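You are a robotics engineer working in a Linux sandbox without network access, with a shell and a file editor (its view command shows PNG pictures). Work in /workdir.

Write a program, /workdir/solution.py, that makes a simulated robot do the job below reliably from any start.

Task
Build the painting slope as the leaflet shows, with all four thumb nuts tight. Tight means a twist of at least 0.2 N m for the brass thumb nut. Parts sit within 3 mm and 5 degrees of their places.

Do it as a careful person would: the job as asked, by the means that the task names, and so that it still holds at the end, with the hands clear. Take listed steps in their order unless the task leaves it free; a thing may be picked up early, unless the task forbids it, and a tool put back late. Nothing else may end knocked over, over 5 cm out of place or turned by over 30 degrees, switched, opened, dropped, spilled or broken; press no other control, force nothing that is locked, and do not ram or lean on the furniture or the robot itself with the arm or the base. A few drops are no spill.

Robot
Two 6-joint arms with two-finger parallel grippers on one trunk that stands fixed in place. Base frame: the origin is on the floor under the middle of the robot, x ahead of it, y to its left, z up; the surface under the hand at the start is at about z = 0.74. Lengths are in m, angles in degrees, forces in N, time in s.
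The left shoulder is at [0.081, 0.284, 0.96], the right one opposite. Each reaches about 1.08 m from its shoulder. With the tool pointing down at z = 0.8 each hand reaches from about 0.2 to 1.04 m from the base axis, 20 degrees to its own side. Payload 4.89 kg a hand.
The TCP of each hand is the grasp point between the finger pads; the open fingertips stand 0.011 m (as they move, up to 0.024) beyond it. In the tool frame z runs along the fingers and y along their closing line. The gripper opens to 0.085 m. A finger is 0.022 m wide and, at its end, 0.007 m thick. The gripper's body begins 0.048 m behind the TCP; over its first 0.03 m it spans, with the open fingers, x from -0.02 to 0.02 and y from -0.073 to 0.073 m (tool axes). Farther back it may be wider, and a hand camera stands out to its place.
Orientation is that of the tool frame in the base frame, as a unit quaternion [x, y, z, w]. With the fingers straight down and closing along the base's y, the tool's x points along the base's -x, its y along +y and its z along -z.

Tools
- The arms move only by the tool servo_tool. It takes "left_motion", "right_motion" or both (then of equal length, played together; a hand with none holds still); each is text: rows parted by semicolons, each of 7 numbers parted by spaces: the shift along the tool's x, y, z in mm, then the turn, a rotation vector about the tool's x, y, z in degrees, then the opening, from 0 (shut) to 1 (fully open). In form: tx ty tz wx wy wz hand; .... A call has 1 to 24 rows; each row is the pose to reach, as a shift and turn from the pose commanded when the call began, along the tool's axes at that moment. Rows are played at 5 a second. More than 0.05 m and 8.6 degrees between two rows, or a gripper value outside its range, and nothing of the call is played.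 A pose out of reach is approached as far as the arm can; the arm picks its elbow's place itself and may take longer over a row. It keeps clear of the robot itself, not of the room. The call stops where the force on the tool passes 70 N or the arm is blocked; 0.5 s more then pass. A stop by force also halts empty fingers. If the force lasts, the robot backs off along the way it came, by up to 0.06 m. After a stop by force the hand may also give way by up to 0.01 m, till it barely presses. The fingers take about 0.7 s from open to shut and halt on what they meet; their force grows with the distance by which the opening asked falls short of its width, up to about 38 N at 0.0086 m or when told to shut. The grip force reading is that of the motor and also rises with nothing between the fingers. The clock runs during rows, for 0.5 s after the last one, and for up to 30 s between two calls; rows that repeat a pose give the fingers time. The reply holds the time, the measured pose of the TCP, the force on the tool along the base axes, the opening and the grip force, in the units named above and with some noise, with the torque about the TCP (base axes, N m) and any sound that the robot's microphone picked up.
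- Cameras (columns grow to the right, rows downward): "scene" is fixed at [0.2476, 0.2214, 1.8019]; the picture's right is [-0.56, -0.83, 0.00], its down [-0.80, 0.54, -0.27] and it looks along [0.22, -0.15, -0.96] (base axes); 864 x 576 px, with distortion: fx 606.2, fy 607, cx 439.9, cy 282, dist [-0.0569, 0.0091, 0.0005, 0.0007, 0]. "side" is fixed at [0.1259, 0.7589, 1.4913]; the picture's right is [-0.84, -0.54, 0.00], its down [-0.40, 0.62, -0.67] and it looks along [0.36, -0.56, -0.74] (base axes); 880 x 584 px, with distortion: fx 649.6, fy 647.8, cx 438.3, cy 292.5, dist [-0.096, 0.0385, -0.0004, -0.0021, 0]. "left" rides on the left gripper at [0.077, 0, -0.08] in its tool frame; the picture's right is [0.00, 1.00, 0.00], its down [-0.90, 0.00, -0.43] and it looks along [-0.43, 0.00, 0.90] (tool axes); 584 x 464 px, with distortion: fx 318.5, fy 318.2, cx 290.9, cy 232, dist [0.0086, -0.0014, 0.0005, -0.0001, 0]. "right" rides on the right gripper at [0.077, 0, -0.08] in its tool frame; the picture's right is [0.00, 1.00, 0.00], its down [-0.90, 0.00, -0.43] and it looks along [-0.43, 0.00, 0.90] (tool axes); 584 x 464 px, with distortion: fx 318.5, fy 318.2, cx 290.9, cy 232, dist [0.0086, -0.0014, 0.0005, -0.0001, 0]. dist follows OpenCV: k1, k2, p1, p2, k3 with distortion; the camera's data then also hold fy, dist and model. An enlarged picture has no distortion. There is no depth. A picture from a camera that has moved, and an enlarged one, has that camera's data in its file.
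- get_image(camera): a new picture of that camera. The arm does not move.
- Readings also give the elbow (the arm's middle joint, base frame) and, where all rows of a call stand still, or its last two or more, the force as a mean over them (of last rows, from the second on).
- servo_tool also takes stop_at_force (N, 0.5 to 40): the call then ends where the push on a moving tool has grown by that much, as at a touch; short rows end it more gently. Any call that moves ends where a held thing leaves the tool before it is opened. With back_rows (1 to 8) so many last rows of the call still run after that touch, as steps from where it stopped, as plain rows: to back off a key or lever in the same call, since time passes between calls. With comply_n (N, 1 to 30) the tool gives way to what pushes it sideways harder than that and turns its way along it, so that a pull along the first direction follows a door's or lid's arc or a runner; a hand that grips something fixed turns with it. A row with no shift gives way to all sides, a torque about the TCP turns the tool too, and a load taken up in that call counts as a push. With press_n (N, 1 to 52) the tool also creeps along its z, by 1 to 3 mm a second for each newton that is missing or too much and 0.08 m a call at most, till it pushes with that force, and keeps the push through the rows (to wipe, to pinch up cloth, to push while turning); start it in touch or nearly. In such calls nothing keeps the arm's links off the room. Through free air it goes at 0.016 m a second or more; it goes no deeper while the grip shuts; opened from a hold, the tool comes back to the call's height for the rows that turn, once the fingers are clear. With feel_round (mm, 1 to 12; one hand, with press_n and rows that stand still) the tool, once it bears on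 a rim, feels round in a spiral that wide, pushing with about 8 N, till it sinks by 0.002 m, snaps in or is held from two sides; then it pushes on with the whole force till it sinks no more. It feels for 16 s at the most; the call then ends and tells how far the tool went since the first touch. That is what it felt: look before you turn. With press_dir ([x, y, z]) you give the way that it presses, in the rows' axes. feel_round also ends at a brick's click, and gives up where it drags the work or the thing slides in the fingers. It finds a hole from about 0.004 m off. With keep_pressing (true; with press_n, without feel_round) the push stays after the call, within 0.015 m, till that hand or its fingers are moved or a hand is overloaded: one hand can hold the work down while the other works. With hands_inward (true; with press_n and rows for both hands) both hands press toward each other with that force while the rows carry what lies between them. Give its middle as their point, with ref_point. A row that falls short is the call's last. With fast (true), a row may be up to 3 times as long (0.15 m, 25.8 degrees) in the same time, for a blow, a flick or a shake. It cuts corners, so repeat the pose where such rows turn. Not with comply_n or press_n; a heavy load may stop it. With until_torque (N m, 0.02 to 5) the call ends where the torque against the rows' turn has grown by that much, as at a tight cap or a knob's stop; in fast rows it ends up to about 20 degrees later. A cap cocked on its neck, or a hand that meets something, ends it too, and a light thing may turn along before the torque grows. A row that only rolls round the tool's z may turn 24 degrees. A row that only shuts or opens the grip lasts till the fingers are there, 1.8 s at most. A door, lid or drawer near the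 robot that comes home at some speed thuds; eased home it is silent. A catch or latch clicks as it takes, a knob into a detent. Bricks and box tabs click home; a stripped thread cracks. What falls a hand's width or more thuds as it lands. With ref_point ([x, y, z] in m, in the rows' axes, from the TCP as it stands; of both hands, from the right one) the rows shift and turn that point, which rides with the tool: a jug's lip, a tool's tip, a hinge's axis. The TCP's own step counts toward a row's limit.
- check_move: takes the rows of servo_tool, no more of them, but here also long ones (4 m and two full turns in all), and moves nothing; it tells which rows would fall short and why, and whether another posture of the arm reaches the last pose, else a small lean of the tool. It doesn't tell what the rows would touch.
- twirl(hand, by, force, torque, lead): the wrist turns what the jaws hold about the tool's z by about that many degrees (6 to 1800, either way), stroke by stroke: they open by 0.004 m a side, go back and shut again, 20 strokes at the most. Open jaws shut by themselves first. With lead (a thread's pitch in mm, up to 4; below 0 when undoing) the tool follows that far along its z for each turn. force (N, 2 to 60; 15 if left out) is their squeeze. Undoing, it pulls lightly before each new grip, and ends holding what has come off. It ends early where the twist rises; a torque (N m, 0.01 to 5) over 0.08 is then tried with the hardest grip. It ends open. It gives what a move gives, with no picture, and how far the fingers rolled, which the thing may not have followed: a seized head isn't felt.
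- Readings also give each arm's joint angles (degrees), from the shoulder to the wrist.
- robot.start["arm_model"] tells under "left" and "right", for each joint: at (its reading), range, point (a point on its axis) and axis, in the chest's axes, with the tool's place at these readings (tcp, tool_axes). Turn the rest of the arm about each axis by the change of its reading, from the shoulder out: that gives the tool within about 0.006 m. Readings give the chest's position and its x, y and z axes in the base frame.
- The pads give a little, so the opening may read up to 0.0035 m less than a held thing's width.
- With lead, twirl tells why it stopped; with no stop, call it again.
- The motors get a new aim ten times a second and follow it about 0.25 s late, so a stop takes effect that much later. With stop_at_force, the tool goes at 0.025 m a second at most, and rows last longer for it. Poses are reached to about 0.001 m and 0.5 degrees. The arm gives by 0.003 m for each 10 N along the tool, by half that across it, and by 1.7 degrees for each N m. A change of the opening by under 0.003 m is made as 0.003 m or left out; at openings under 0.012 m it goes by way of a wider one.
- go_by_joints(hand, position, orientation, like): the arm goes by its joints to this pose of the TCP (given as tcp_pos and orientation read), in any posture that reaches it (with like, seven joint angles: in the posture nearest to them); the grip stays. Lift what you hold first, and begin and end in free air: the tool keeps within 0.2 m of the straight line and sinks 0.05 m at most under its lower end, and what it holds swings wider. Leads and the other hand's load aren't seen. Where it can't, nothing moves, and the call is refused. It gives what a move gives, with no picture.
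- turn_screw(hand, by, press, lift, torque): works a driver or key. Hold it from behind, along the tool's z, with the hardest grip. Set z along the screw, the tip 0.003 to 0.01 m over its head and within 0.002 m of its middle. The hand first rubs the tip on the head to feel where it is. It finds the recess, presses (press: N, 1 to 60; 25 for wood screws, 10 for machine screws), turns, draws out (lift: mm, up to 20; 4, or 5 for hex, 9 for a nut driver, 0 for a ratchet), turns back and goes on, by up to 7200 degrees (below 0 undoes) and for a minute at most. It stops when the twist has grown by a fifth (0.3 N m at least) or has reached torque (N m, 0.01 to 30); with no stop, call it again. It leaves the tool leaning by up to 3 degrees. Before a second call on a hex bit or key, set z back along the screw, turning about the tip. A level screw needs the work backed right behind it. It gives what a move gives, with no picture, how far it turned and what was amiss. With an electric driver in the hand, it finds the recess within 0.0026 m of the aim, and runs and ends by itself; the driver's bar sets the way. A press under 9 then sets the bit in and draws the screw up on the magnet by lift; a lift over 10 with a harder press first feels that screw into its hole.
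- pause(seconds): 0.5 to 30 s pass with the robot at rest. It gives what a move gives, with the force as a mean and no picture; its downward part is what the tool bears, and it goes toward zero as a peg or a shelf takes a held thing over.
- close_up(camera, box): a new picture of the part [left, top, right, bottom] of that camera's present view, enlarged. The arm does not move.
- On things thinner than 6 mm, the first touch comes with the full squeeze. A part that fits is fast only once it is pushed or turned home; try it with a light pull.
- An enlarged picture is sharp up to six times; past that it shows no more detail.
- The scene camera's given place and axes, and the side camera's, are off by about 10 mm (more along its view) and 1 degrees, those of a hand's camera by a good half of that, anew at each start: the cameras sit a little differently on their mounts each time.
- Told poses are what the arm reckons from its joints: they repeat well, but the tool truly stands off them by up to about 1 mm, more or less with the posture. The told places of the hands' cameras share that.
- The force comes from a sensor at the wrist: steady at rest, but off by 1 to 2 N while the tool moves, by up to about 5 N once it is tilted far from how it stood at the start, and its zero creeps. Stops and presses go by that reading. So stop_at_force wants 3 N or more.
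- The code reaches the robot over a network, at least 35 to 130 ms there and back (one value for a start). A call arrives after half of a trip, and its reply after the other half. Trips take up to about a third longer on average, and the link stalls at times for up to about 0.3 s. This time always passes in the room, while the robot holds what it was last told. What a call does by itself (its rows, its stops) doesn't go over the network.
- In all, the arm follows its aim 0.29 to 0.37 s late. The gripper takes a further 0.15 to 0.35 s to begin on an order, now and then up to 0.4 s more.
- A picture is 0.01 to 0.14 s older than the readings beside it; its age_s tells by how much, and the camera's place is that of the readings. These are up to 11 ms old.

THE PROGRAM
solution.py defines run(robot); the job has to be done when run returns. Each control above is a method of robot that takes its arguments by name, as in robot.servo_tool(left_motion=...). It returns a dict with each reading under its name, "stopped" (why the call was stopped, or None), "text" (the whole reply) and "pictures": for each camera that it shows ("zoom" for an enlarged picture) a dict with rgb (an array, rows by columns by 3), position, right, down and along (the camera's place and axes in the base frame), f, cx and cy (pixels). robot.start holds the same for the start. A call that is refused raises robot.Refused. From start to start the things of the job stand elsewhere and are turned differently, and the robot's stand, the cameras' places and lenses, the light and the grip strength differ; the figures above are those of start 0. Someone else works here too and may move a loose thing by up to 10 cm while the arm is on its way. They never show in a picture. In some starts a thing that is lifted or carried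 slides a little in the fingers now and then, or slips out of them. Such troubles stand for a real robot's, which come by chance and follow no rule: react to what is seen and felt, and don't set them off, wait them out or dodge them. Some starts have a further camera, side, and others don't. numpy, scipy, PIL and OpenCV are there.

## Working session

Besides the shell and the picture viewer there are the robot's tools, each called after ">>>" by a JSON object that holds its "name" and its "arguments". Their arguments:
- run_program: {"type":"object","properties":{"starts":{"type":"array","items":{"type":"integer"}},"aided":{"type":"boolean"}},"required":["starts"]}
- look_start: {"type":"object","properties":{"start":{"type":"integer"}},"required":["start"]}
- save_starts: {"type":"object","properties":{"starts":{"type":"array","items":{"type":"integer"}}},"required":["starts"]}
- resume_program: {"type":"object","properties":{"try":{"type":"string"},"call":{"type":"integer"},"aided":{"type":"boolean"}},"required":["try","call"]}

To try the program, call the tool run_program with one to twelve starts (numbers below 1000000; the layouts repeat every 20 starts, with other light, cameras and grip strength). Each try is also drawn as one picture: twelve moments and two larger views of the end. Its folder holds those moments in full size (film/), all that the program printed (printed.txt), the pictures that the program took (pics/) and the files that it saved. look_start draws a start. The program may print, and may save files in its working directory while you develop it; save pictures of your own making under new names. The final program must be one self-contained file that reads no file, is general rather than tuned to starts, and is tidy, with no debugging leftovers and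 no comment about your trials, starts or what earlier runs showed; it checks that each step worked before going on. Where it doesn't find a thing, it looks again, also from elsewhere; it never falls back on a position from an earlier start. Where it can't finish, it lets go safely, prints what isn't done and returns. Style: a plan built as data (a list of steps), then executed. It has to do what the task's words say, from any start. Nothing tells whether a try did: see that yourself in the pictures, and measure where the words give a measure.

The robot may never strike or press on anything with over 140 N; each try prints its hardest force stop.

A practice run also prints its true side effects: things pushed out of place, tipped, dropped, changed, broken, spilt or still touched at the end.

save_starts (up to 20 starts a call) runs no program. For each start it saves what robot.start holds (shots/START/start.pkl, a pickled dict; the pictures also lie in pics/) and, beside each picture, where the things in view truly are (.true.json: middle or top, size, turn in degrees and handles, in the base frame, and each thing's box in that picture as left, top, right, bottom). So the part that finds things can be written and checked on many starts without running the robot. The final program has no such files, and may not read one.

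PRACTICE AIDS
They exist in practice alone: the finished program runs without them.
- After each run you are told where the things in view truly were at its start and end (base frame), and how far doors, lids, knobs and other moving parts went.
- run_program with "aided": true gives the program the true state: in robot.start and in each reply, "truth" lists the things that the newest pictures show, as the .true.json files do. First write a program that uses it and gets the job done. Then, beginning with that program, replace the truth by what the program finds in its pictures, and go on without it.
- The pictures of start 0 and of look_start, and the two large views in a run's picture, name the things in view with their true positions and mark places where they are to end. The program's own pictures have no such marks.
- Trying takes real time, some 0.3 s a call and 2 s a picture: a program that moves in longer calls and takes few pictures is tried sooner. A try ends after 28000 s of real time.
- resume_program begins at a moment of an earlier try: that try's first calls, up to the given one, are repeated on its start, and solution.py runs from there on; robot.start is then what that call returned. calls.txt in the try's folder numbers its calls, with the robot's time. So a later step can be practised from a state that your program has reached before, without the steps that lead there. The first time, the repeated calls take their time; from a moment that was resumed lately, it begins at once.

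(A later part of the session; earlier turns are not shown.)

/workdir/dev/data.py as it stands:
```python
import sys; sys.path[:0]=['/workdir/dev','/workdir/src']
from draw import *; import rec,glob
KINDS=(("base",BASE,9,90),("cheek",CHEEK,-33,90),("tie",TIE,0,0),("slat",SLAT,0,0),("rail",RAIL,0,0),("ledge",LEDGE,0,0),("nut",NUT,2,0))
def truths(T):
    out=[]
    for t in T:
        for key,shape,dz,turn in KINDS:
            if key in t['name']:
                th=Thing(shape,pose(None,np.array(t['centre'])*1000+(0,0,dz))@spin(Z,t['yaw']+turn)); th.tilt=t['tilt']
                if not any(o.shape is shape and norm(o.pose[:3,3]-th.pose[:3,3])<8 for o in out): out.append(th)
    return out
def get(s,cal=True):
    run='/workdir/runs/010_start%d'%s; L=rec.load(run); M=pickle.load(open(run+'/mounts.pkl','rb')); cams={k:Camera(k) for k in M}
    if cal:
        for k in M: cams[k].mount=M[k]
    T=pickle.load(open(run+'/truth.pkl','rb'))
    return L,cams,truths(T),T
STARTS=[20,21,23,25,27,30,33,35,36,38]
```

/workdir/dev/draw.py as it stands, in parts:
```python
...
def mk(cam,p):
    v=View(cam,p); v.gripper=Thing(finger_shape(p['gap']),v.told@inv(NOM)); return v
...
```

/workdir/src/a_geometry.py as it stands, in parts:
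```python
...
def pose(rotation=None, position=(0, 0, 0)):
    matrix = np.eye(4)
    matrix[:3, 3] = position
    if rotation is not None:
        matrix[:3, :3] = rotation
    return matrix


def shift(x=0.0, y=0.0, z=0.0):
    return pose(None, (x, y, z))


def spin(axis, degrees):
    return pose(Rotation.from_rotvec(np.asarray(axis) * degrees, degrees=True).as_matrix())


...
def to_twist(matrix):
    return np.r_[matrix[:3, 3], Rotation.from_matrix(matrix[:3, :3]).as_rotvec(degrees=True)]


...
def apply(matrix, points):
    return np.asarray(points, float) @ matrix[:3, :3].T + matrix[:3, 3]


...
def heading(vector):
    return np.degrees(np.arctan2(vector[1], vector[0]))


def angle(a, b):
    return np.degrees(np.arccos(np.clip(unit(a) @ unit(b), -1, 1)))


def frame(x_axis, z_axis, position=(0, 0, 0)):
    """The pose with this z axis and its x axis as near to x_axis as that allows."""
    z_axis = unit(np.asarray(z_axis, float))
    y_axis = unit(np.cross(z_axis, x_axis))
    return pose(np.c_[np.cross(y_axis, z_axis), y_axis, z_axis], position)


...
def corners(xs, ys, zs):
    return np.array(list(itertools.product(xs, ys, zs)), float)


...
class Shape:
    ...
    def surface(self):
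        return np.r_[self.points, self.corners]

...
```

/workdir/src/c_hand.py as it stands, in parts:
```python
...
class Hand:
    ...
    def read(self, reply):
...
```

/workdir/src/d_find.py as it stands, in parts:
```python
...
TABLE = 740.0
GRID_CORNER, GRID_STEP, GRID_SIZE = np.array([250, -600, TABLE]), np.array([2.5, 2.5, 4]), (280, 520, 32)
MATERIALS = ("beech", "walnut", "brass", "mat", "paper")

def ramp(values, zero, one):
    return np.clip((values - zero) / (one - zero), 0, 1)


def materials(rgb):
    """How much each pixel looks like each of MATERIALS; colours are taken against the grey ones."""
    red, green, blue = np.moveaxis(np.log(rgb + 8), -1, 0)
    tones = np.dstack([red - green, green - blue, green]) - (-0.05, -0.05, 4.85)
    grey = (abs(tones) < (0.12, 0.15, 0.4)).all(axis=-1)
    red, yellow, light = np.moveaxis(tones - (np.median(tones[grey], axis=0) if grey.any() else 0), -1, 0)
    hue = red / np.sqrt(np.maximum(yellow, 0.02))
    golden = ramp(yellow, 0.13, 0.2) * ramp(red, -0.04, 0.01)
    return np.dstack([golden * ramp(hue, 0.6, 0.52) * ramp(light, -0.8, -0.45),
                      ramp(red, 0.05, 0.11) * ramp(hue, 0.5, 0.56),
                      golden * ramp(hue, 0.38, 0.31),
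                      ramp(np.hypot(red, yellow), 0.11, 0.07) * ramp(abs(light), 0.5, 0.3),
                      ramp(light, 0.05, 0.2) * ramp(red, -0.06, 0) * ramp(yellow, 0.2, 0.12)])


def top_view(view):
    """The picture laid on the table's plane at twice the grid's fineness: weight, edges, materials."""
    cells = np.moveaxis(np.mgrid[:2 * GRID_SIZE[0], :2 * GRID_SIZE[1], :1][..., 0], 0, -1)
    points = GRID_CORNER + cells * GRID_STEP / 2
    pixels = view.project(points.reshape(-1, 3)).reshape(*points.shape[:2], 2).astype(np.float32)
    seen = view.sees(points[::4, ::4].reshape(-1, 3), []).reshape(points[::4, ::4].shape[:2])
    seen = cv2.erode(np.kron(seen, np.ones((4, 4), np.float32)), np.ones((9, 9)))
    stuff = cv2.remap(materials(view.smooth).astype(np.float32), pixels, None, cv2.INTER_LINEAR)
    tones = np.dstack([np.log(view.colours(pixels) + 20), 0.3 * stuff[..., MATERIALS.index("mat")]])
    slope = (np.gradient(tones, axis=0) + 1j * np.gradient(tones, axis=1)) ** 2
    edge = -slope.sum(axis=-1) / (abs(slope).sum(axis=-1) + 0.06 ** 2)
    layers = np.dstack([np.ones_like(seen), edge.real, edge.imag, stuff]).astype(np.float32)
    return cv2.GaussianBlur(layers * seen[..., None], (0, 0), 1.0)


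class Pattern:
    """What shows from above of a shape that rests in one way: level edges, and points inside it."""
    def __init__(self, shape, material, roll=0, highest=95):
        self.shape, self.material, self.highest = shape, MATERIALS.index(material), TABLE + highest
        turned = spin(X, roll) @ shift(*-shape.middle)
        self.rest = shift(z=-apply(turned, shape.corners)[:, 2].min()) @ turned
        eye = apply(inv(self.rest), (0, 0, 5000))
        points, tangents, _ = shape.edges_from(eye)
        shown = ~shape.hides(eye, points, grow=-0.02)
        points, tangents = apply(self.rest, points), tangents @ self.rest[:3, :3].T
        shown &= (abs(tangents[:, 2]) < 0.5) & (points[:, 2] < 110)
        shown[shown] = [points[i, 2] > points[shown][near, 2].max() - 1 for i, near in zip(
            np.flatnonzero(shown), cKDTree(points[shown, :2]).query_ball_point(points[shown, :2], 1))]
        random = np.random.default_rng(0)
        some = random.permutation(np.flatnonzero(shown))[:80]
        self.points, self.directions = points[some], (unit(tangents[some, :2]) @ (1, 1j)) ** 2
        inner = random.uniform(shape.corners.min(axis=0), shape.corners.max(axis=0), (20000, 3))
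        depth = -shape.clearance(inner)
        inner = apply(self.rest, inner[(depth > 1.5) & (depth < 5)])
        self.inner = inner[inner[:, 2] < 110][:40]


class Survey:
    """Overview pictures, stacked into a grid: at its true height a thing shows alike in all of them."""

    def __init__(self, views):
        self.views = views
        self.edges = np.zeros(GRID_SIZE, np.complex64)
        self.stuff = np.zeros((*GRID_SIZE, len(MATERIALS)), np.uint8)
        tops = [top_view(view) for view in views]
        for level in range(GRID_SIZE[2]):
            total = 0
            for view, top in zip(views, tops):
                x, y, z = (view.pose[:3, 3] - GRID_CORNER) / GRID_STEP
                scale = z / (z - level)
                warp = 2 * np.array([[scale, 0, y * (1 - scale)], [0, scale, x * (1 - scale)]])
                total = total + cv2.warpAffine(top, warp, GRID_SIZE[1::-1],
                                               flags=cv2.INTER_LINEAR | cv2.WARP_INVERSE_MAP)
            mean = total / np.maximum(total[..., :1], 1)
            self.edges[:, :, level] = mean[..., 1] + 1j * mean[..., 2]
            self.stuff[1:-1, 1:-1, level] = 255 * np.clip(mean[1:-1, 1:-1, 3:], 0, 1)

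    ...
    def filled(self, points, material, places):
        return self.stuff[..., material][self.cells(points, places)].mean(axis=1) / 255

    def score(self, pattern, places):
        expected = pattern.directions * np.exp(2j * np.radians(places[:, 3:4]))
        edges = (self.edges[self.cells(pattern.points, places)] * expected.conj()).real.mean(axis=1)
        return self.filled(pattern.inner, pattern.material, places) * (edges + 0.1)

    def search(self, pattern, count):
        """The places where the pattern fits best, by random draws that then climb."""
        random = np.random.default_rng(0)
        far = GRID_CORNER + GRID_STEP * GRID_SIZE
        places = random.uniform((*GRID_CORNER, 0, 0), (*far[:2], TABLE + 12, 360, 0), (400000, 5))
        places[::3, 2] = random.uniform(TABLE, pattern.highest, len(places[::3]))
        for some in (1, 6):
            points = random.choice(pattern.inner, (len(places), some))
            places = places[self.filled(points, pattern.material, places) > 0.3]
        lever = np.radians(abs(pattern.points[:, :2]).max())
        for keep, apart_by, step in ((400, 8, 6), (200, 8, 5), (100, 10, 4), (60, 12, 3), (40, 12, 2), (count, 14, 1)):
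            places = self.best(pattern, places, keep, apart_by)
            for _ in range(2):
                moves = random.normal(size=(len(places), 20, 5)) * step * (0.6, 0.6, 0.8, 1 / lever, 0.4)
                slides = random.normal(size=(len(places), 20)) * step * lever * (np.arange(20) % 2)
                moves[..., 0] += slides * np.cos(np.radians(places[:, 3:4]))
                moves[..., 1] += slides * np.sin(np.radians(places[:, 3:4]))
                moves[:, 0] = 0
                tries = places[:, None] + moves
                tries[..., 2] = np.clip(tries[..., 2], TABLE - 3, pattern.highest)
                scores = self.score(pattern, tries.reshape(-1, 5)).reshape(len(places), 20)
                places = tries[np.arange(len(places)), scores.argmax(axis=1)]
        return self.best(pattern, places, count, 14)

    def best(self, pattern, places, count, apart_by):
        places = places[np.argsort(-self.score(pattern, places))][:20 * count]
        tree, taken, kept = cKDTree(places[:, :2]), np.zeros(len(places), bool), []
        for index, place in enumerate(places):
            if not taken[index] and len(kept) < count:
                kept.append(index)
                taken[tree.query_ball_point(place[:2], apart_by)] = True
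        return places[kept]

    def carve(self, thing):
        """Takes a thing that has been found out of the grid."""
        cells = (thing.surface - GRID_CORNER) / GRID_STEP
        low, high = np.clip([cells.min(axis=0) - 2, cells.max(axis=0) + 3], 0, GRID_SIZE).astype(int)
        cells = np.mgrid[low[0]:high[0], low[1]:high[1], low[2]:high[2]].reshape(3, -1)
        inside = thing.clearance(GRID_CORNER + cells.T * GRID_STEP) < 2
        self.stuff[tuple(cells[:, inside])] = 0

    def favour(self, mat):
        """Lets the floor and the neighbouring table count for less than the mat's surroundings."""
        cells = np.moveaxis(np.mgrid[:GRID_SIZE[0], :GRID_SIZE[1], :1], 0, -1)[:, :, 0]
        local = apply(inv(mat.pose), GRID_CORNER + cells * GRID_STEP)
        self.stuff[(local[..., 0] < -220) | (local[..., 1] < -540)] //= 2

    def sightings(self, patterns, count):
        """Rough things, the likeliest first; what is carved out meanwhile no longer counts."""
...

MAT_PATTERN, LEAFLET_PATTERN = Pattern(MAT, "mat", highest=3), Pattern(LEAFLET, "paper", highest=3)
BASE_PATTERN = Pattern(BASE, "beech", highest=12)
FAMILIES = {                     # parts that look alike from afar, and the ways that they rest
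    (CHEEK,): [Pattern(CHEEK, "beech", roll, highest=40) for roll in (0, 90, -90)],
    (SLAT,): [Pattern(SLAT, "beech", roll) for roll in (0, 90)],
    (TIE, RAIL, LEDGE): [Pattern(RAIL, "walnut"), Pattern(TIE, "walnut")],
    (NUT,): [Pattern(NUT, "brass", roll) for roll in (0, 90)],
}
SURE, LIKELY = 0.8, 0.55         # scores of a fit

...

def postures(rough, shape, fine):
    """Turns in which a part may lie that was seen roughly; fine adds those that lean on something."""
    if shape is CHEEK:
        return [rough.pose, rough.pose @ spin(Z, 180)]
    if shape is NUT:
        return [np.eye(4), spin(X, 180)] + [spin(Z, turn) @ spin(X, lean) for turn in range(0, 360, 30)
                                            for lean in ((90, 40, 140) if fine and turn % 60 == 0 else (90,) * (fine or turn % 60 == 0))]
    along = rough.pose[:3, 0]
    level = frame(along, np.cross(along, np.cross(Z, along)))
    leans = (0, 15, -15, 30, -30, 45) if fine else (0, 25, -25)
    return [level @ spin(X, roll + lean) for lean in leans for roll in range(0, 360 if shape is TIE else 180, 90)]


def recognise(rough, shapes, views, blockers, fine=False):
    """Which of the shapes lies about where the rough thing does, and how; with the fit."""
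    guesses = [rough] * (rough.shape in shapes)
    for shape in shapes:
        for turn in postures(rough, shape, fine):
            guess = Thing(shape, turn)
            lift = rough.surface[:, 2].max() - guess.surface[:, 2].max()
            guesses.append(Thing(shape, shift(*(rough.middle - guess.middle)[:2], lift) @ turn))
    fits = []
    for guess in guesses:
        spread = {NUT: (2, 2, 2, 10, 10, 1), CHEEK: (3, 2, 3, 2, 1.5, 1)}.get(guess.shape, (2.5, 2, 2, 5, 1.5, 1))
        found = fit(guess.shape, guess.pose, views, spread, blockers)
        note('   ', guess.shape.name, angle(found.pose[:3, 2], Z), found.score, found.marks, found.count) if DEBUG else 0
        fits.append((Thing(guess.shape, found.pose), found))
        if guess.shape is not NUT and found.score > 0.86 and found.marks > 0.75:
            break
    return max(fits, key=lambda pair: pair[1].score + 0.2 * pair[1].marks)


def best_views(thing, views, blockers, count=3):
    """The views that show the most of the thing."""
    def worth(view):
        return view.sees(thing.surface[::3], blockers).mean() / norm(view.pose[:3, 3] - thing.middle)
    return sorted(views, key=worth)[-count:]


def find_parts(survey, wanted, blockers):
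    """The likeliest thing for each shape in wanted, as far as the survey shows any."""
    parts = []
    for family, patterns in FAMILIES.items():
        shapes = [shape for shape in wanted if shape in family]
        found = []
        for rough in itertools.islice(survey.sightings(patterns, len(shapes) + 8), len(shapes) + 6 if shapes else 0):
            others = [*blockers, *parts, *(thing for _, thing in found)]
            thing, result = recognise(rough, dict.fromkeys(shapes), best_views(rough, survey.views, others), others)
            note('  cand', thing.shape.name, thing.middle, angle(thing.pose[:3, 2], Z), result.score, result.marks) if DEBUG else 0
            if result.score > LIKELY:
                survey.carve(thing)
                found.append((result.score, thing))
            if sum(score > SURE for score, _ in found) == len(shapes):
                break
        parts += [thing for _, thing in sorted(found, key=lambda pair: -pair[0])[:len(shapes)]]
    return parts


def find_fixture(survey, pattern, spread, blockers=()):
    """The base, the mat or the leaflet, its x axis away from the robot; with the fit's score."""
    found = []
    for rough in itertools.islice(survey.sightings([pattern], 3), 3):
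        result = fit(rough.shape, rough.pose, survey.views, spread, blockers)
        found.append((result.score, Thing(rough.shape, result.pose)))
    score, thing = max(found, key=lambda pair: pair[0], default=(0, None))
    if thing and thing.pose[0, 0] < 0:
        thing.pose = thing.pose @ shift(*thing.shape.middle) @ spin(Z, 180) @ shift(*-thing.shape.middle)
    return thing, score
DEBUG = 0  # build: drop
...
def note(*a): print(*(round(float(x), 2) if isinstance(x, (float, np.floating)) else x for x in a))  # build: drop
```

View /tmp/s.png

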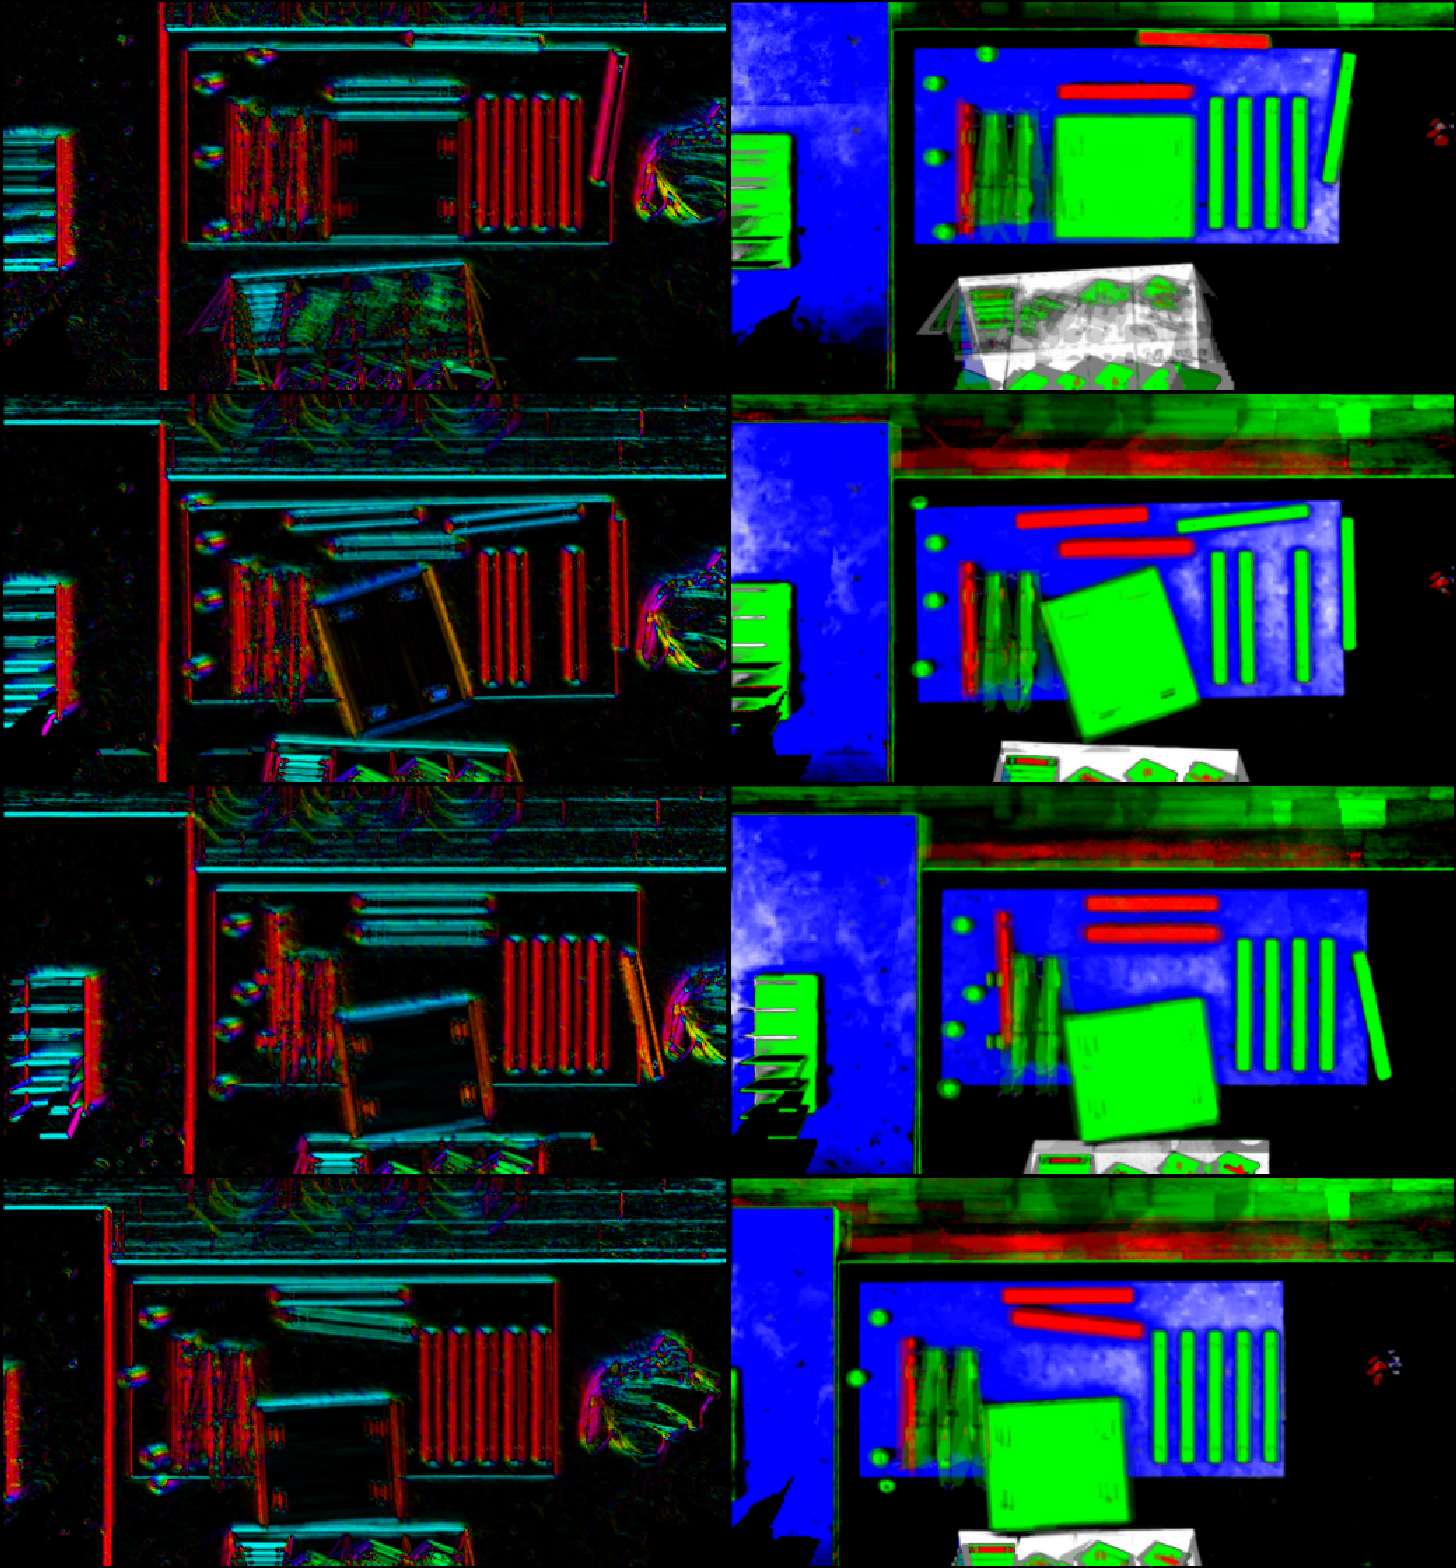

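```bash
cd /workdir/dev; cat > t4.py <<'E'
from data import *
from d_find import *
import time
for s in map(int,sys.argv[1:]):
    L,cams,th,T=get(s); old={k:c.mount for k,c in cams.items()}; tb=[t for t in th if t.shape is BASE][0]
    for side in('right','left'):
        c=cams[side]; c.mount=np.eye(4)
        V=[mk(c,q) for q in L if q['name']=='survey' and q['cam']==side]; C=[mk(c,q) for q in L if q['name']=='cal' and q['cam']==side]
        t0=time.time(); base,sc=find_fixture(Survey(V),BASE_PATTERN,(3,3,5,1,1,1))
        f=fit(BASE,base.pose,V+C,(5,5,5,0.7,0.7,1),mount_spread=(4,4,5,0.5,0.5,0.5))
        g=fit(BASE,f.pose,V+C,(1,1,1,0.5,0.5,0.5),mount_spread=(2,2,2,0.3,0.3,0.3))
        note(s,side[0],len(C),sc,base.middle-tb.middle,f.score,g.score,apply(g.pose,BASE.middle)-tb.middle,to_twist(inv(old[side])@c.mount),'%.0fs'%(time.time()-t0))
E
export OMP_NUM_THREADS=1 OPENBLAS_NUM_THREADS=1; (python t4.py 20 21 23 25 27 > /tmp/a.txt &  python t4.py 30 33 35 36 38 > /tmp/b.txt; wait); cat /tmp/a.txt /tmp/b.txt
```

```text
20 r 8 0.66 [-2.26  3.13 -2.35] 0.94 0.94 [-0.2   0.63  0.54] [ 0.06 -0.8   0.09 -0.16 -0.01  0.  ] 2s
20 l 8 0.79 [-1.35 -1.34 -4.46] 0.94 0.94 [-0.55  0.39  0.41] [-0.2  -0.89  0.04 -0.17  0.04 -0.09] 2s
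21 r 6 0.88 [-1.87 -3.71 -5.02] 0.94 0.94 [ 0.2   0.62 -0.15] [-0.44 -0.01 -0.02 -0.    0.08  0.02] 2s
21 l 8 0.52 [-6.5   5.52  0.48] 0.93 0.93 [0.41 1.77 1.17] [ 0.85 -0.03 -0.06 -0.   -0.16 -0.01] 2s
23 r 8 0.89 [ 4.19 -0.09 -5.12] 0.94 0.94 [ 0.63 -0.49 -0.09] [ 0.12  0.   -0.04 -0.   -0.02  0.06] 2s
23 l 8 0.71 [ 6.96  8.72 -3.29] 0.93 0.93 [ 0.91  0.41 -0.13] [-0.11 -0.2   0.03 -0.04  0.02 -0.06] 2s
25 r 7 0.53 [17.06  5.33  6.41] 0.63 0.64 [ 9.3  -0.55 14.82] [ -1.63   9.24 -12.78   0.02   0.27   0.17] 2s
25 l 8 0.81 [ 0.46  2.16 -1.71] 0.95 0.95 [1.57 0.36 0.83] [-0.54  0.37 -0.04  0.07  0.1  -0.09] 2s
27 r 8 0.86 [-1.63  7.5   1.82] 0.89 0.89 [2.08 0.96 0.01] [ 0.64  0.35 -0.07  0.07 -0.12 -0.  ] 2s
27 l 7 0.83 [3.96 6.38 5.56] 0.94 0.94 [ 0.49  0.64 -0.09] [ 0.08 -0.44  0.03 -0.08 -0.02  0.04] 2s
30 r 5 0.89 [ 2.66 -0.51  4.88] 0.93 0.93 [-0.32 -0.31  0.16] [-0.13 -0.45  0.04 -0.08  0.02 -0.08] 2s
30 l 8 0.68 [ 4.07 -0.2  -0.16] 0.93 0.93 [-0.33 -0.63  0.28] [-0.09 -0.38  0.11 -0.07  0.02  0.04] 2s
33 r 8 0.93 [-5.57 -6.41 -9.57] 0.95 0.95 [-0.63 -0.2   0.04] [-0.25  0.12  0.    0.02  0.05  0.04] 2s
33 l 8 0.58 [-3.06 -4.63  8.89] 0.94 0.94 [-0.03 -0.83  0.19] [-0.4   0.21  0.02  0.04  0.08  0.01] 2s
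35 r 8 0.92 [-8.17  0.59  3.31] 0.94 0.94 [ 0.04  0.24 -0.45] [ 0.23 -0.69  0.06 -0.13 -0.05  0.04] 2s
35 l 8 0.7 [ 0.24 -0.4  -7.06] 0.95 0.95 [-0.46  0.57  0.45] [-0.35 -0.51  0.06 -0.1   0.06 -0.05] 2s
36 r 4 0.77 [ 5.32 -5.22  1.59] 0.9 0.9 [ 1.73 -0.47  0.64] [-0.43 -0.25  0.26 -0.02  0.09 -0.03] 2s
36 l 8 0.82 [ -3.44  -4.51 -10.66] 0.75 0.75 [ 0.73 -0.35 -7.47] [ 0.05 -1.84  7.99 -0.05  0.01 -0.07] 2s
38 r 8 0.79 [-11.98   3.71  -6.11] 0.79 0.79 [-2.43  2.67 -1.06] [ 2.69 -3.32  0.11 -0.09  0.02 -0.02] 2s
38 l 8 0.77 [-5.79 -1.7   9.21] 0.92 0.92 [0.16 0.56 0.25] [-0.12 -0.34  0.05 -0.07  0.02  0.01] 2s
```

```bash
cd /workdir; python - <<'E'
p='src/d_find.py'; s=open(p).read()
s=s.replace('("beech", "walnut", "brass", "mat", "paper")','("beech", "walnut", "brass", "table", "paper")')
s=s.replace("(280, 520, 32)","(320, 520, 32)")
s=s.replace('''                      ramp(np.hypot(red, yellow), 0.11, 0.07) * ramp(abs(light), 0.5, 0.3),
                      ramp(light, 0.05, 0.2) * ramp(red, -0.06, 0) * ramp(yellow, 0.2, 0.12)])''',
'''                      ramp(red - yellow, -0.1, -0.2) * ramp(red, 0, -0.05),
                      ramp(light, 0.05, 0.2) * ramp(red + yellow, 0.02, 0.08) * ramp(yellow, 0.2, 0.14)])''')
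s=s.replace('MATERIALS.index("mat")','MATERIALS.index("table")')
s=s.replace('''MAT_PATTERN, LEAFLET_PATTERN = Pattern(MAT, "mat", highest=3), Pattern(LEAFLET, "paper", highest=3)
''','''LEAFLET_PATTERN = Pattern(LEAFLET, "paper", highest=3)
MAT_PATTERN = Pattern(MAT, "table", highest=3)
MAT_PATTERN.inner = MAT_PATTERN.points * (1.08, 1.04, 0)      # it is known by the bare table round it
''')
a=s.index("def postures"); b=s.index("def best_views")
s=s[:a]+'''def postures(rough, shape, fine):
    """Turns in which a part may lie that was seen roughly; fine adds more that lean on something."""
    if shape is CHEEK:
        return [rough.pose, rough.pose @ spin(Z, 180)]
    if shape is NUT:
        leaning = [(turn, lean) for turn in range(0, 360, 60) for lean in (90, 35, 145)[:1 + 2 * fine]]
        leaning += [(turn, 90) for turn in range(30, 360, 60)] * fine
        return [spin(Z, turn) @ spin(X, lean) for turn, lean in [(0, 0), (0, 180)] + leaning]
    along = rough.pose[:3, 0]
    level = frame(along, np.cross(along, np.cross(Z, along)))
    leans = (0, 15, -15, 30, -30, 45) if fine else (0, 25, -25)
    return [level @ spin(X, roll + lean) for lean in leans for roll in range(0, 360 if shape is TIE else 180, 90)]


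def ground(mat, points, margin=0.0):
    """The height of the mat or the bare table under the points."""
    local = apply(inv(mat.pose), points)
    return np.where((abs(local[..., :2]) < MAT.corners.max(axis=0)[:2] + margin).all(axis=-1), TABLE + 9, TABLE)


def recognise(rough, shapes, views, blockers, mat, fine=False):
    """Which of the shapes lies about where the rough thing does, and how; with a merit up to 1."""
    def afloat(thing):
        return min(abs((thing.surface[:, 2] - ground(mat, thing.surface, -2)).min()), 12)

    guesses = [rough] * (rough.shape in shapes)
    for turns in itertools.zip_longest(*(postures(rough, shape, fine) for shape in shapes)):
        for guess in (Thing(shape, turn) for shape, turn in zip(shapes, turns) if turn is not None):
            lift = rough.surface[:, 2].max() - guess.surface[:, 2].max()
            guesses.append(Thing(guess.shape, shift(*(rough.middle - guess.middle)[:2], lift) @ guess.pose))
    results = []
    for guess in guesses:
        spread = {NUT: (2, 2, 2, 10, 10, 1), CHEEK: (3, 2, 3, 2, 1.5, 1)}.get(guess.shape, (2.5, 2, 2, 5, 1.5, 1))
        found = fit(guess.shape, guess.pose, views, spread, blockers)
        thing = Thing(guess.shape, found.pose)
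        merit = found.score * (0.8 + 0.2 * found.marks) - 0.01 * max(afloat(thing) - 2, 0)
        note('   ', guess.shape.name, angle(found.pose[:3, 2], Z), found.score, found.marks, found.count, afloat(thing), merit) if DEBUG else 0
        results.append((thing, merit))
        if guess.shape is not NUT and merit > 0.85:
            break
    return max(results, key=lambda result: result[1])


'''+s[b:]
a=s.index("def find_parts"); b=s.index("def find_fixture")
s=s[:a]+'''def find_parts(survey, wanted, blockers, mat):
    """The likeliest thing for each shape in wanted, as far as the survey shows any."""
    parts = []
    for family, patterns in FAMILIES.items():
        shapes = [shape for shape in wanted if shape in family]
        found = []
        for rough in itertools.islice(survey.sightings(patterns, len(shapes) + 8), len(shapes) + 6 if shapes else 0):
            others = [*blockers, *parts, *(thing for thing, _ in found)]
            thing, merit = recognise(rough, list(dict.fromkeys(shapes)), best_views(rough, survey.views, others), others, mat)
            note('  cand', thing.shape.name, thing.middle, angle(thing.pose[:3, 2], Z), merit) if DEBUG else 0
            if merit > LIKELY:
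                survey.carve(thing)
                found.append((thing, merit))
            if sum(merit > SURE for _, merit in found) == len(shapes):
                break
        parts += [thing for thing, _ in sorted(found, key=lambda result: -result[1])[:len(shapes)]]
    return parts


def fit_mount(base, views):
    """Corrects how the views' camera sits on its hand, together with the base that they show."""
    camera, tries = views[0].camera, []
    level = shift(*base.pose[:2, 3], TABLE + 27) @ spin(Z, heading(base.pose[:3, 0]))
    for start in np.r_[np.zeros((1, 3)), 6 * np.eye(3), -6 * np.eye(3)]:
        camera.mount = shift(*start)
        found = fit(BASE, level, views, (5, 5, 2, 0.7, 0.7, 1), mount_spread=(4, 4, 6, 0.5, 0.5, 0.5))
        found = fit(BASE, found.pose, views, (2, 2, 2, 0.5, 0.5, 0.5), mount_spread=(2, 2, 2, 0.3, 0.3, 0.3))
        tries.append((found, camera.mount))
        if found.score > 0.9:
            break
    found, camera.mount = max(tries, key=lambda result: result[0].score)
    return found


'''+s[b:]
s=s.replace("SURE, LIKELY = 0.8, 0.55         # scores of a fit","SURE, LIKELY = 0.7, 0.45         # merits of a fit")
open(p,'w').write(s)
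E
cat > dev/t_find.py <<'E'
from data import *
from d_find import *
import time,d_find
d_find.DEBUG=len(sys.argv)==2
for s in map(int,sys.argv[1:]):
    L,cams,th,T=get(s,False); V=[mk(cams[q['cam']],q) for q in L if q['name']=='survey']; tb=[t for t in th if t.shape is BASE][0]
    print('start',s,[(t['centre'],t['yaw']) for t in T if t['name']=='leaflet'][:1])
    base,sc=find_fixture(Survey(V),BASE_PATTERN,(3,3,5,1,1,1))
    for side in cams:
        f=fit_mount(base,[mk(cams[side],q) for q in L if q['name'] in('cal','survey') and q['cam']==side]); note(' cal',f.score,apply(f.pose,BASE.middle)-tb.middle)
    base.pose=f.pose
    t0=time.time(); S=Survey(V)
    leaf,sl=find_fixture(S,LEAFLET_PATTERN,(10,15,1,0.1,0.1,2),[base])
    mat,sm=find_fixture(S,MAT_PATTERN,(2,2,2,0.1,0.1,0.3),[base])
    note(' base',sc,'leaflet',sl,leaf.middle,heading(leaf.pose[:3,0]),'mat',sm,mat.pose[:3,3],heading(mat.pose[:3,0]),time.time()-t0)
    S.favour(mat); S.carve(base); S.carve(leaf)
    P=find_parts(S,[CHEEK]*2+[SLAT]*5+[TIE,RAIL,LEDGE]+[NUT]*4,[base,leaf],mat); line=''
    for t in P:
        o=min(th,key=lambda o:norm(o.middle-t.middle)); d=norm((o.middle-t.middle)); tl=angle(t.pose[:3,2],Z)
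        if t.shape in(SLAT,RAIL,LEDGE): tl=min(tl,180-tl)
        bad=o.shape is not t.shape or d>3 or abs(tl-o.tilt)>6 or (t.shape is CHEEK and t.pose[:3,0]@o.pose[:3,0]<0)
        if bad or o.tilt>4: line+=' %s%s/%s(%.0f,%.0f/%.0f)'%('!'*int(bad),t.shape.name[:4],o.shape.name[:4],d,tl,o.tilt)
    print(' ',len(P),'%.1fs'%(time.time()-t0),line)
    pickle.dump(([(t.shape.name,t.pose) for t in [base,leaf,mat]+P],{k:c.mount for k,c in cams.items()}),open('/tmp/inv%d.pkl'%s,'wb'))
E
cd dev; export OMP_NUM_THREADS=1 OPENBLAS_NUM_THREADS=1; (python t_find.py 20 21 23 25 27 > /tmp/a.txt &  python t_find.py 30 33 35 36 38 > /tmp/b.txt; wait); cat /tmp/a.txt /tmp/b.txt
```

```text
start 20 [([0.828, 0.024, 0.873], -87.0)]
 cal 0.94 [-0.55  0.39  0.41]
 cal 0.94 [-0.2   0.63  0.54]
 base 0.59 leaflet 0.68 [828.5   24.06 877.32] 3.41 mat 0.75 [510.69 110.92 748.  ] 0.1 3.86
  14 12.0s  thin/thin(1,24/27)
start 21 []
 cal 0.93 [0.41 1.77 1.18]
 cal 0.94 [ 0.2   0.62 -0.14]
 base 0.52 leaflet 0.68 [981.99  94.49 874.36] -2.39 mat 0.77 [623.29 114.73 748.09] 1.0 3.59
  14 13.6s  slat/slat(2,30/32) !nut/nut(7,11/49)
start 23 [([0.859, 0.092, 0.873], -87.0)]
 cal 0.93 [ 0.91  0.41 -0.13]
 cal 0.94 [ 0.63 -0.49 -0.09]
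 base 0.57 leaflet 0.72 [865.53  92.69 873.43] 2.57 mat 0.76 [511.37   9.53 746.59] 0.02 4.56
  13 21.7s  !thin/thin(2,10/0) !thic/thin(21,88/0)
start 25 []
 cal 0.95 [1.57 0.36 0.83]
 cal 0.91 [ 2.14 -0.42  0.65]
 base 0.55 leaflet 0.79 [934.98   0.16 873.76] -4.56 mat 0.63 [612.94 154.99 747.71] 0.06 4.56
  14 15.6s  !slat/slat(3,0/0)
start 27 []
 cal 0.94 [ 0.49  0.63 -0.09]
 cal 0.89 [2.08 0.96 0.02]
 base 0.62 leaflet 0.66 [979.78  18.78 875.08] 0.08 mat 0.67 [612.57  11.66 748.56] 0.02 4.48
  14 13.7s  nut/nut(3,13/17)
start 30 []
 cal 0.93 [-0.33 -0.63  0.29]
 cal 0.93 [-0.32 -0.31  0.16]
 base 0.6 leaflet 0.83 [969.96   4.15 877.84] -4.94 mat 0.72 [658.51  70.11 744.7 ] -0.06 3.66
  14 10.0s  !thin/thin(1,6/0)
start 33 []
 cal 0.94 [-0.03 -0.84  0.19]
 cal 0.95 [-0.63 -0.2   0.04]
 base 0.63 leaflet 0.79 [942.98 -45.64 868.19] 0.08 mat 0.68 [561.69 -39.1  750.14] -0.01 3.76
  14 9.6s  !nut/nut(1,11/19)
start 35 [([0.895, 0.065, 0.873], -90.0)]
 cal 0.95 [-0.46  0.57  0.45]
 cal 0.94 [ 0.04  0.24 -0.45]
 base 0.46 leaflet 0.74 [899.08  65.05 874.48] 0.11 mat 0.79 [566.85  62.79 747.47] 0.4 4.0
  14 12.5s  !tie /tie (8,96/90)
start 36 []
 cal 0.9 [ 0.55 -0.41  0.55]
 cal 0.9 [ 1.73 -0.46  0.62]
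 base 0.59 leaflet 0.66 [985.69 155.27 875.34] 0.17 mat 0.66 [612.08 160.29 748.5 ] 0.08 4.5
  14 14.7s  slat/slat(1,8/13)
start 38 [([0.925, -0.061, 0.873], -90.0)]
 cal 0.92 [0.16 0.56 0.25]
 cal 0.96 [ 0.37 -0.25 -0.22]
 base 0.58 leaflet 0.72 [938.19 -61.93 869.88] -0.01 mat 0.74 [611.28 -40.66 746.66] 0.04 4.48
  14 17.6s  !chee/chee(9,5/0) !nut/nut(2,12/26) !nut/nut(6,11/90)
```

```bash
cd /workdir; python - <<'E'
p='src/d_find.py'; s=open(p).read()
a=s.index("        lever = np.radians(abs(pattern"); b=s.index("    def best(")
s=s[:a]+'''        size = abs(pattern.points[:, :2]).max()
        for keep, rounds, step in ((400, 2, 6), (150, 4, 5), (60, 8, 4), (2 * count, 12, 3)):
            places = self.best(pattern, places, keep, 60 / step)
            for _ in range(rounds):
                moves = random.normal(size=(len(places), 20, 5)) * (size / 15, 1, 1, np.degrees(1 / size), 0.4)
                moves *= step * random.choice((0, 0, 0.3, 1), moves.shape)
                flat = (moves[..., :2] @ (1, 1j)) * np.exp(1j * np.radians(places[:, 3:4]))
                moves[..., 0], moves[..., 1], moves[:, 0] = flat.real, flat.imag, 0
                tries = places[:, None] + moves
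                tries[..., 2] = np.clip(tries[..., 2], TABLE - 3, pattern.highest)
                scores = self.score(pattern, tries.reshape(-1, 5)).reshape(len(places), 20)
                places = tries[np.arange(len(places)), scores.argmax(axis=1)]
        return self.best(pattern, places, count, 14)

'''+s[b:]
s=s.replace("itertools.islice(survey.sightings([pattern], 3), 3)","itertools.islice(survey.sightings([pattern], 8), 3)")
open(p,'w').write(s)
E
cd dev; export OMP_NUM_THREADS=1 OPENBLAS_NUM_THREADS=1; (python t_find.py 20 21 23 25 27 > /tmp/a.txt &  python t_find.py 30 33 35 36 38 > /tmp/b.txt; wait); cat /tmp/a.txt /tmp/b.txt | grep -v cal
```

```text
start 20 [([0.828, 0.024, 0.873], -87.0)]
 base 0.59 leaflet 0.7 [830.06  24.19 876.34] 3.39 mat 0.74 [510.94 110.95 748.17] 0.1 4.2
  14 15.4s  thin/thin(1,24/27)
start 21 []
 base 0.45 leaflet 0.6 [978.11  86.2  876.46] -2.32 mat 0.67 [623.23 114.68 749.87] 0.99 4.03
  14 14.4s  slat/slat(2,30/32) !nut/nut(7,12/49)
start 23 [([0.859, 0.092, 0.873], -87.0)]
 base 0.57 leaflet 0.71 [864.28  92.58 874.49] 2.57 mat 0.77 [512.28   9.57 747.7 ] 0.03 3.32
  14 10.5s  !thin/thin(2,10/0) !nut/nut(1,6/0)
start 25 []
 base 0.56 leaflet 0.72 [941.35  -3.29 876.49] -4.26 mat 0.81 [613.03 109.33 747.79] 0.05 3.86
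  14 10.1s  slat/slat(2,12/14)
start 27 []
 base 0.62 leaflet 0.65 [979.57  18.79 875.11] 0.06 mat 0.71 [608.82  11.63 746.95] 0.13 4.36
  14 14.6s  nut/nut(3,14/17)
start 30 []
 base 0.59 leaflet 0.8 [978.61   3.34 872.  ] -4.93 mat 0.74 [660.89  70.3  747.41] -0.02 3.89
  14 11.6s  !thin/thin(1,6/0)
start 33 []
 base 0.62 leaflet 0.76 [936.43 -45.8  873.95] 0.07 mat 0.76 [560.83 -39.98 746.78] 0.01 4.76
  13 12.8s  !nut/nut(1,12/19)
start 35 [([0.895, 0.065, 0.873], -90.0)]
 base 0.57 leaflet 0.72 [896.12  65.21 876.61] 0.09 mat 0.81 [567.05  62.78 747.83] 0.39 3.52
  14 18.7s  !thic/tie (16,78/90)
start 36 []
 base 0.6 leaflet 0.59 [981.   155.38 878.12] 0.22 mat 0.71 [612.22 160.33 747.73] 0.09 3.41
  14 11.9s  slat/slat(1,8/13)
start 38 [([0.925, -0.061, 0.873], -90.0)]
 base 0.59 leaflet 0.79 [932.12 -62.13 873.13] -0.03 mat 0.58 [608.7  -41.06 745.05] 0.03 4.76
  14 14.3s  !nut/nut(2,12/26) nut/nut(1,87/90)
```

```bash
cd /workdir/dev; export OMP_NUM_THREADS=1 OPENBLAS_NUM_THREADS=1; (python t_find.py 33 > /tmp/a.txt &  python t_find.py 35 > /tmp/b.txt; wait); grep cand /tmp/a.txt;  grep cand /tmp/b.txt; grep -B26 -m3 "cand thick" /tmp/b.txt | tail -32
```

```text
  cand cheek [ 599.46 -275.33  793.31] 0.53 0.83
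  cand cheek [ 624.43 -219.38  790.88] 5.19 0.32
  cand cheek [572.03 316.17 796.01] 4.98 0.19
  cand cheek [ 684.24 -116.58  780.02] 88.85 0.03
  cand cheek [ 602.16 -242.17  763.04] 89.49 0.3
  cand cheek [ 649.88 -139.62  774.53] 90.63 0.02
  cand cheek [ 674.99 -118.74  774.7 ] 89.74 0.04
  cand cheek [591.56 317.37 775.95] 1.5 0.12
  cand slat [497.65 199.27 754.22] 0.71 0.96
  cand slat [663.56 358.68 744.74] 0.27 0.98
  cand slat [589.86 264.19 753.77] 0.26 0.96
  cand slat [589.83 313.19 753.85] 0.26 0.98
  cand slat [589.65 117.   755.02] 0.17 0.94
  cand thin rail [411.57 -45.47 755.32] 0.7 0.86
  cand thick ledge [464.52 -45.46 762.9 ] 1.29 0.89
  cand tie bar [ 599.55 -325.21  761.65] 0.12 0.88
  cand nut [ 693.51 -370.43  756.38] 3.41 0.89
  cand nut [ 567.48 -394.59  756.2 ] 3.92 0.89
  cand nut [ 449.85 -380.66  756.46] 3.51 0.9
  cand nut [ 677.44 -429.95  749.53] 11.71 0.85
  cand cheek [ 606.83 -117.83  792.08] 0.27 0.82
  cand cheek [ 607.26 -172.91  792.03] 0.32 0.81
  cand slat [594.51 220.25 754.53] 0.4 0.94
  cand slat [594.24 269.37 754.38] 0.14 0.95
  cand slat [593.93 318.37 754.34] 0.05 0.97
  cand slat [593.35 416.37 754.39] 1.3 0.97
  cand slat [593.64 367.33 754.32] 0.3 0.98
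  cand thin rail [417.34  56.3  754.97] 0.55 0.87
  cand thick ledge [470.58  56.28 760.9 ] 1.03 0.92
  cand thick ledge [ 373.08 -321.59  758.06] 77.58 0.69
  cand thick ledge [ 383.48 -290.68  847.26] 84.55 0.31
  cand tie bar [464.54  86.78 829.64] 32.3 0.33
  cand thick ledge [417.01  93.34 844.19] 89.87 0.38
  cand tie bar [ 377.   -241.15  826.92] 63.63 0.16
  cand thick ledge [491.92  52.87 814.33] 72.11 0.4
  cand tie bar [ 365.83 -284.84  744.11] 90.96 0.23
  cand nut [ 587.64 -278.06  755.38] 3.04 0.92
  cand nut [ 521.55 -252.44  755.32] 2.91 0.91
  cand nut [ 458.39 -278.98  755.67] 2.21 0.9
  cand nut [ 629.62 -211.68  755.45] 0.82 0.92
    tie bar 75.37 0.57 1.0 297 9.57 0.49
    tie bar 45.17 0.48 1.0 383 2.44 0.47
    tie bar 73.54 0.67 1.0 299 10.86 0.59
    tie bar 153.35 0.4 1.0 397 2.79 0.4
    tie bar 107.91 0.6 1.0 327 11.15 0.5
  cand thick ledge [ 373.08 -321.59  758.06] 77.58 0.69
    tie bar 3.21 0.36 1.0 232 12 0.26
    tie bar 3.21 0.36 1.0 232 12 0.26
    thin rail 2.56 0.31 0.03 257 12 0.15
    thick ledge 4.81 0.28 0.05 271 12 0.13
    tie bar 87.33 0.3 1.0 288 12 0.2
    thin rail 88.06 0.32 0.36 244 12 0.18
    thick ledge 84.55 0.43 0.74 261 12 0.31
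    tie bar 177.13 0.33 1.0 279 12 0.23
    thin rail 24.52 0.29 0.21 324 12 0.15
    thick ledge 23.33 0.28 0.46 337 12 0.15
    tie bar 90.92 0.31 1.0 259 12 0.21
    thin rail 107.66 0.33 0.15 322 12 0.17
    thick ledge 111.69 0.34 0.35 341 12 0.19
    tie bar 22.42 0.33 1.0 321 12 0.23
    thin rail 29.3 0.31 0.08 300 12 0.16
    thick ledge 24.64 0.28 0.04 338 12 0.13
    tie bar 114.06 0.29 1.0 364 12 0.19
    thin rail 77.54 0.4 0.9 246 12 0.29
    thick ledge 66.54 0.33 0.44 328 12 0.19
    tie bar 156.3 0.32 1.0 366 12 0.22
    tie bar 65.54 0.32 1.0 324 12 0.22
    tie bar 28.66 0.36 1.0 312 12 0.26
    tie bar 61.53 0.35 1.0 265 12 0.25
    tie bar 159.16 0.27 1.0 310 12 0.17
    tie bar 119.28 0.36 1.0 288 12 0.26
  cand thick ledge [ 383.48 -290.68  847.26] 84.55 0.31
```

```bash
cd /workdir; python - <<'E'
p='src/d_find.py'; s=open(p).read()
s=s.replace('''        return self.filled(pattern.inner, pattern.material, places) * (edges + 0.1)
''','''        usual = 1 - 0.15 * ramp(places[:, 2], TABLE + 10, TABLE + 20) - 0.1 * ramp(abs(places[:, 4]), 0, 4)
        return self.filled(pattern.inner, pattern.material, places) * (edges + 0.1) * usual
''')
s=s.replace('''[Pattern(RAIL, "walnut"), Pattern(TIE, "walnut")]''','''[Pattern(RAIL, "walnut"), Pattern(LEDGE, "walnut"),
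                         *(Pattern(TIE, "walnut", roll) for roll in (0, 90))]''')
s=s.replace('''        random = np.random.default_rng(0)
        far =''','''        random = self.random
        far =''').replace('''        self.views = views
''','''        self.views, self.random = views, np.random.default_rng(seed)
''').replace("def __init__(self, views):","def __init__(self, views, seed=0):")
open(p,'w').write(s)
E
cd dev; sed -i 's/S=Survey(V)/S=Survey(V,int(os.environ.get("SEED",0)))/; s/^import time,d_find/import time,d_find,os/' t_find.py; export OMP_NUM_THREADS=1 OPENBLAS_NUM_THREADS=1; for k in 0 1; do (SEED=$k python t_find.py 20 21 23 25 27 > /tmp/a.txt &  SEED=$k python t_find.py 30 33 35 36 38 > /tmp/b.txt; wait); cat /tmp/a.txt /tmp/b.txt | grep -v -e cal -e start | cut -c1-150 | sed 's/ base.*leaflet//' ; done
```

```text
 0.7 [830.01  24.21 876.56] 3.39 mat 0.75 [510.65 110.93 748.01] 0.11 3.46
  14 13.2s  !thic/thic(2,86/0) thin/thin(1,24/27)
 0.64 [978.34  95.02 876.62] -2.34 mat 0.78 [623.32 114.71 747.94] 1.0 3.71
  14 14.0s  slat/slat(2,30/32) !nut/nut(5,7/49)
 0.66 [860.53  92.92 876.92] 2.58 mat 0.76 [511.42   9.54 746.69] 0.02 3.44
  14 11.8s  !thin/thin(2,10/0)
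 0.77 [928.88  -0.47 878.49] -4.61 mat 0.81 [613.04 109.33 747.77] 0.05 4.17
  14 11.8s  slat/slat(2,12/14)
 0.66 [979.93  18.77 875.01] 0.09 mat 0.71 [611.19  11.64 748.12] 0.02 4.17
  14 14.0s  nut/nut(3,15/17)
 0.85 [971.86   4.25 876.48] -4.94 mat 0.79 [660.95 110.15 747.73] -0.02 3.61
  14 10.7s 
 0.78 [933.09 -45.97 875.85] 0.03 mat 0.77 [560.88 -40.39 746.66] -0.0 4.18
  14 10.5s  !nut/nut(1,12/19)
 0.72 [895.93  65.19 876.66] 0.1 mat 0.8 [566.91  62.79 747.59] 0.39 4.6
  14 11.8s  tie /tie (1,93/90)
 0.63 [984.84 155.2  875.44] 0.18 mat 0.71 [612.16 160.31 747.75] 0.09 3.67
  14 17.2s  !slat/slat(5,8/13)
 0.78 [927.23 -62.13 876.34] 0.01 mat 0.76 [611.4  -40.58 746.88] 0.03 4.45
  14 14.3s  !nut/nut(2,13/26) nut/nut(1,87/90)
 0.7 [830.13  24.16 876.49] 3.4 mat 0.73 [510.33 110.92 747.68] 0.13 5.78
  14 17.1s  thin/thin(1,24/27)
 0.64 [978.37  95.02 876.63] -2.34 mat 0.69 [623.24 114.71 749.65] 0.99 4.03
  14 16.2s  slat/slat(2,30/32) !nut/slat(107,74/32)
 0.71 [864.49  92.59 874.37] 2.58 mat 0.79 [511.76   9.55 747.27] 0.02 4.28
  14 14.7s  !thin/thin(2,10/0)
 0.78 [933.84   0.22 874.9 ] -4.56 mat 0.8 [613.06 109.31 747.86] 0.04 4.14
  14 11.3s  slat/slat(2,12/14)
 0.66 [980.    18.78 874.99] 0.08 mat 0.73 [611.89  11.33 747.64] 0.16 4.17
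  14 13.0s  nut/nut(3,13/17)
 0.85 [972.26   4.15 876.35] -4.93 mat 0.79 [660.95 110.15 747.71] -0.02 4.78
  14 12.2s 
 0.77 [932.54 -45.85 876.1 ] 0.02 mat 0.77 [560.92 -40.36 746.76] -0.0 4.26
  14 11.4s  !nut/nut(1,12/19)
 0.71 [895.61  65.26 876.87] 0.1 mat 0.8 [566.99  62.78 747.76] 0.39 4.25
  14 12.9s  tie /tie (1,94/90)
 0.63 [983.41 155.32 876.96] 0.16 mat 0.7 [612.14 160.3  747.74] 0.09 4.15
  14 14.2s  slat/slat(1,8/13)
 0.79 [928.14 -62.08 875.87] 0.01 mat 0.73 [611.21 -40.67 746.62] 0.04 4.3
  14 14.1s  !nut/nut(2,13/26) nut/nut(1,87/90)
```

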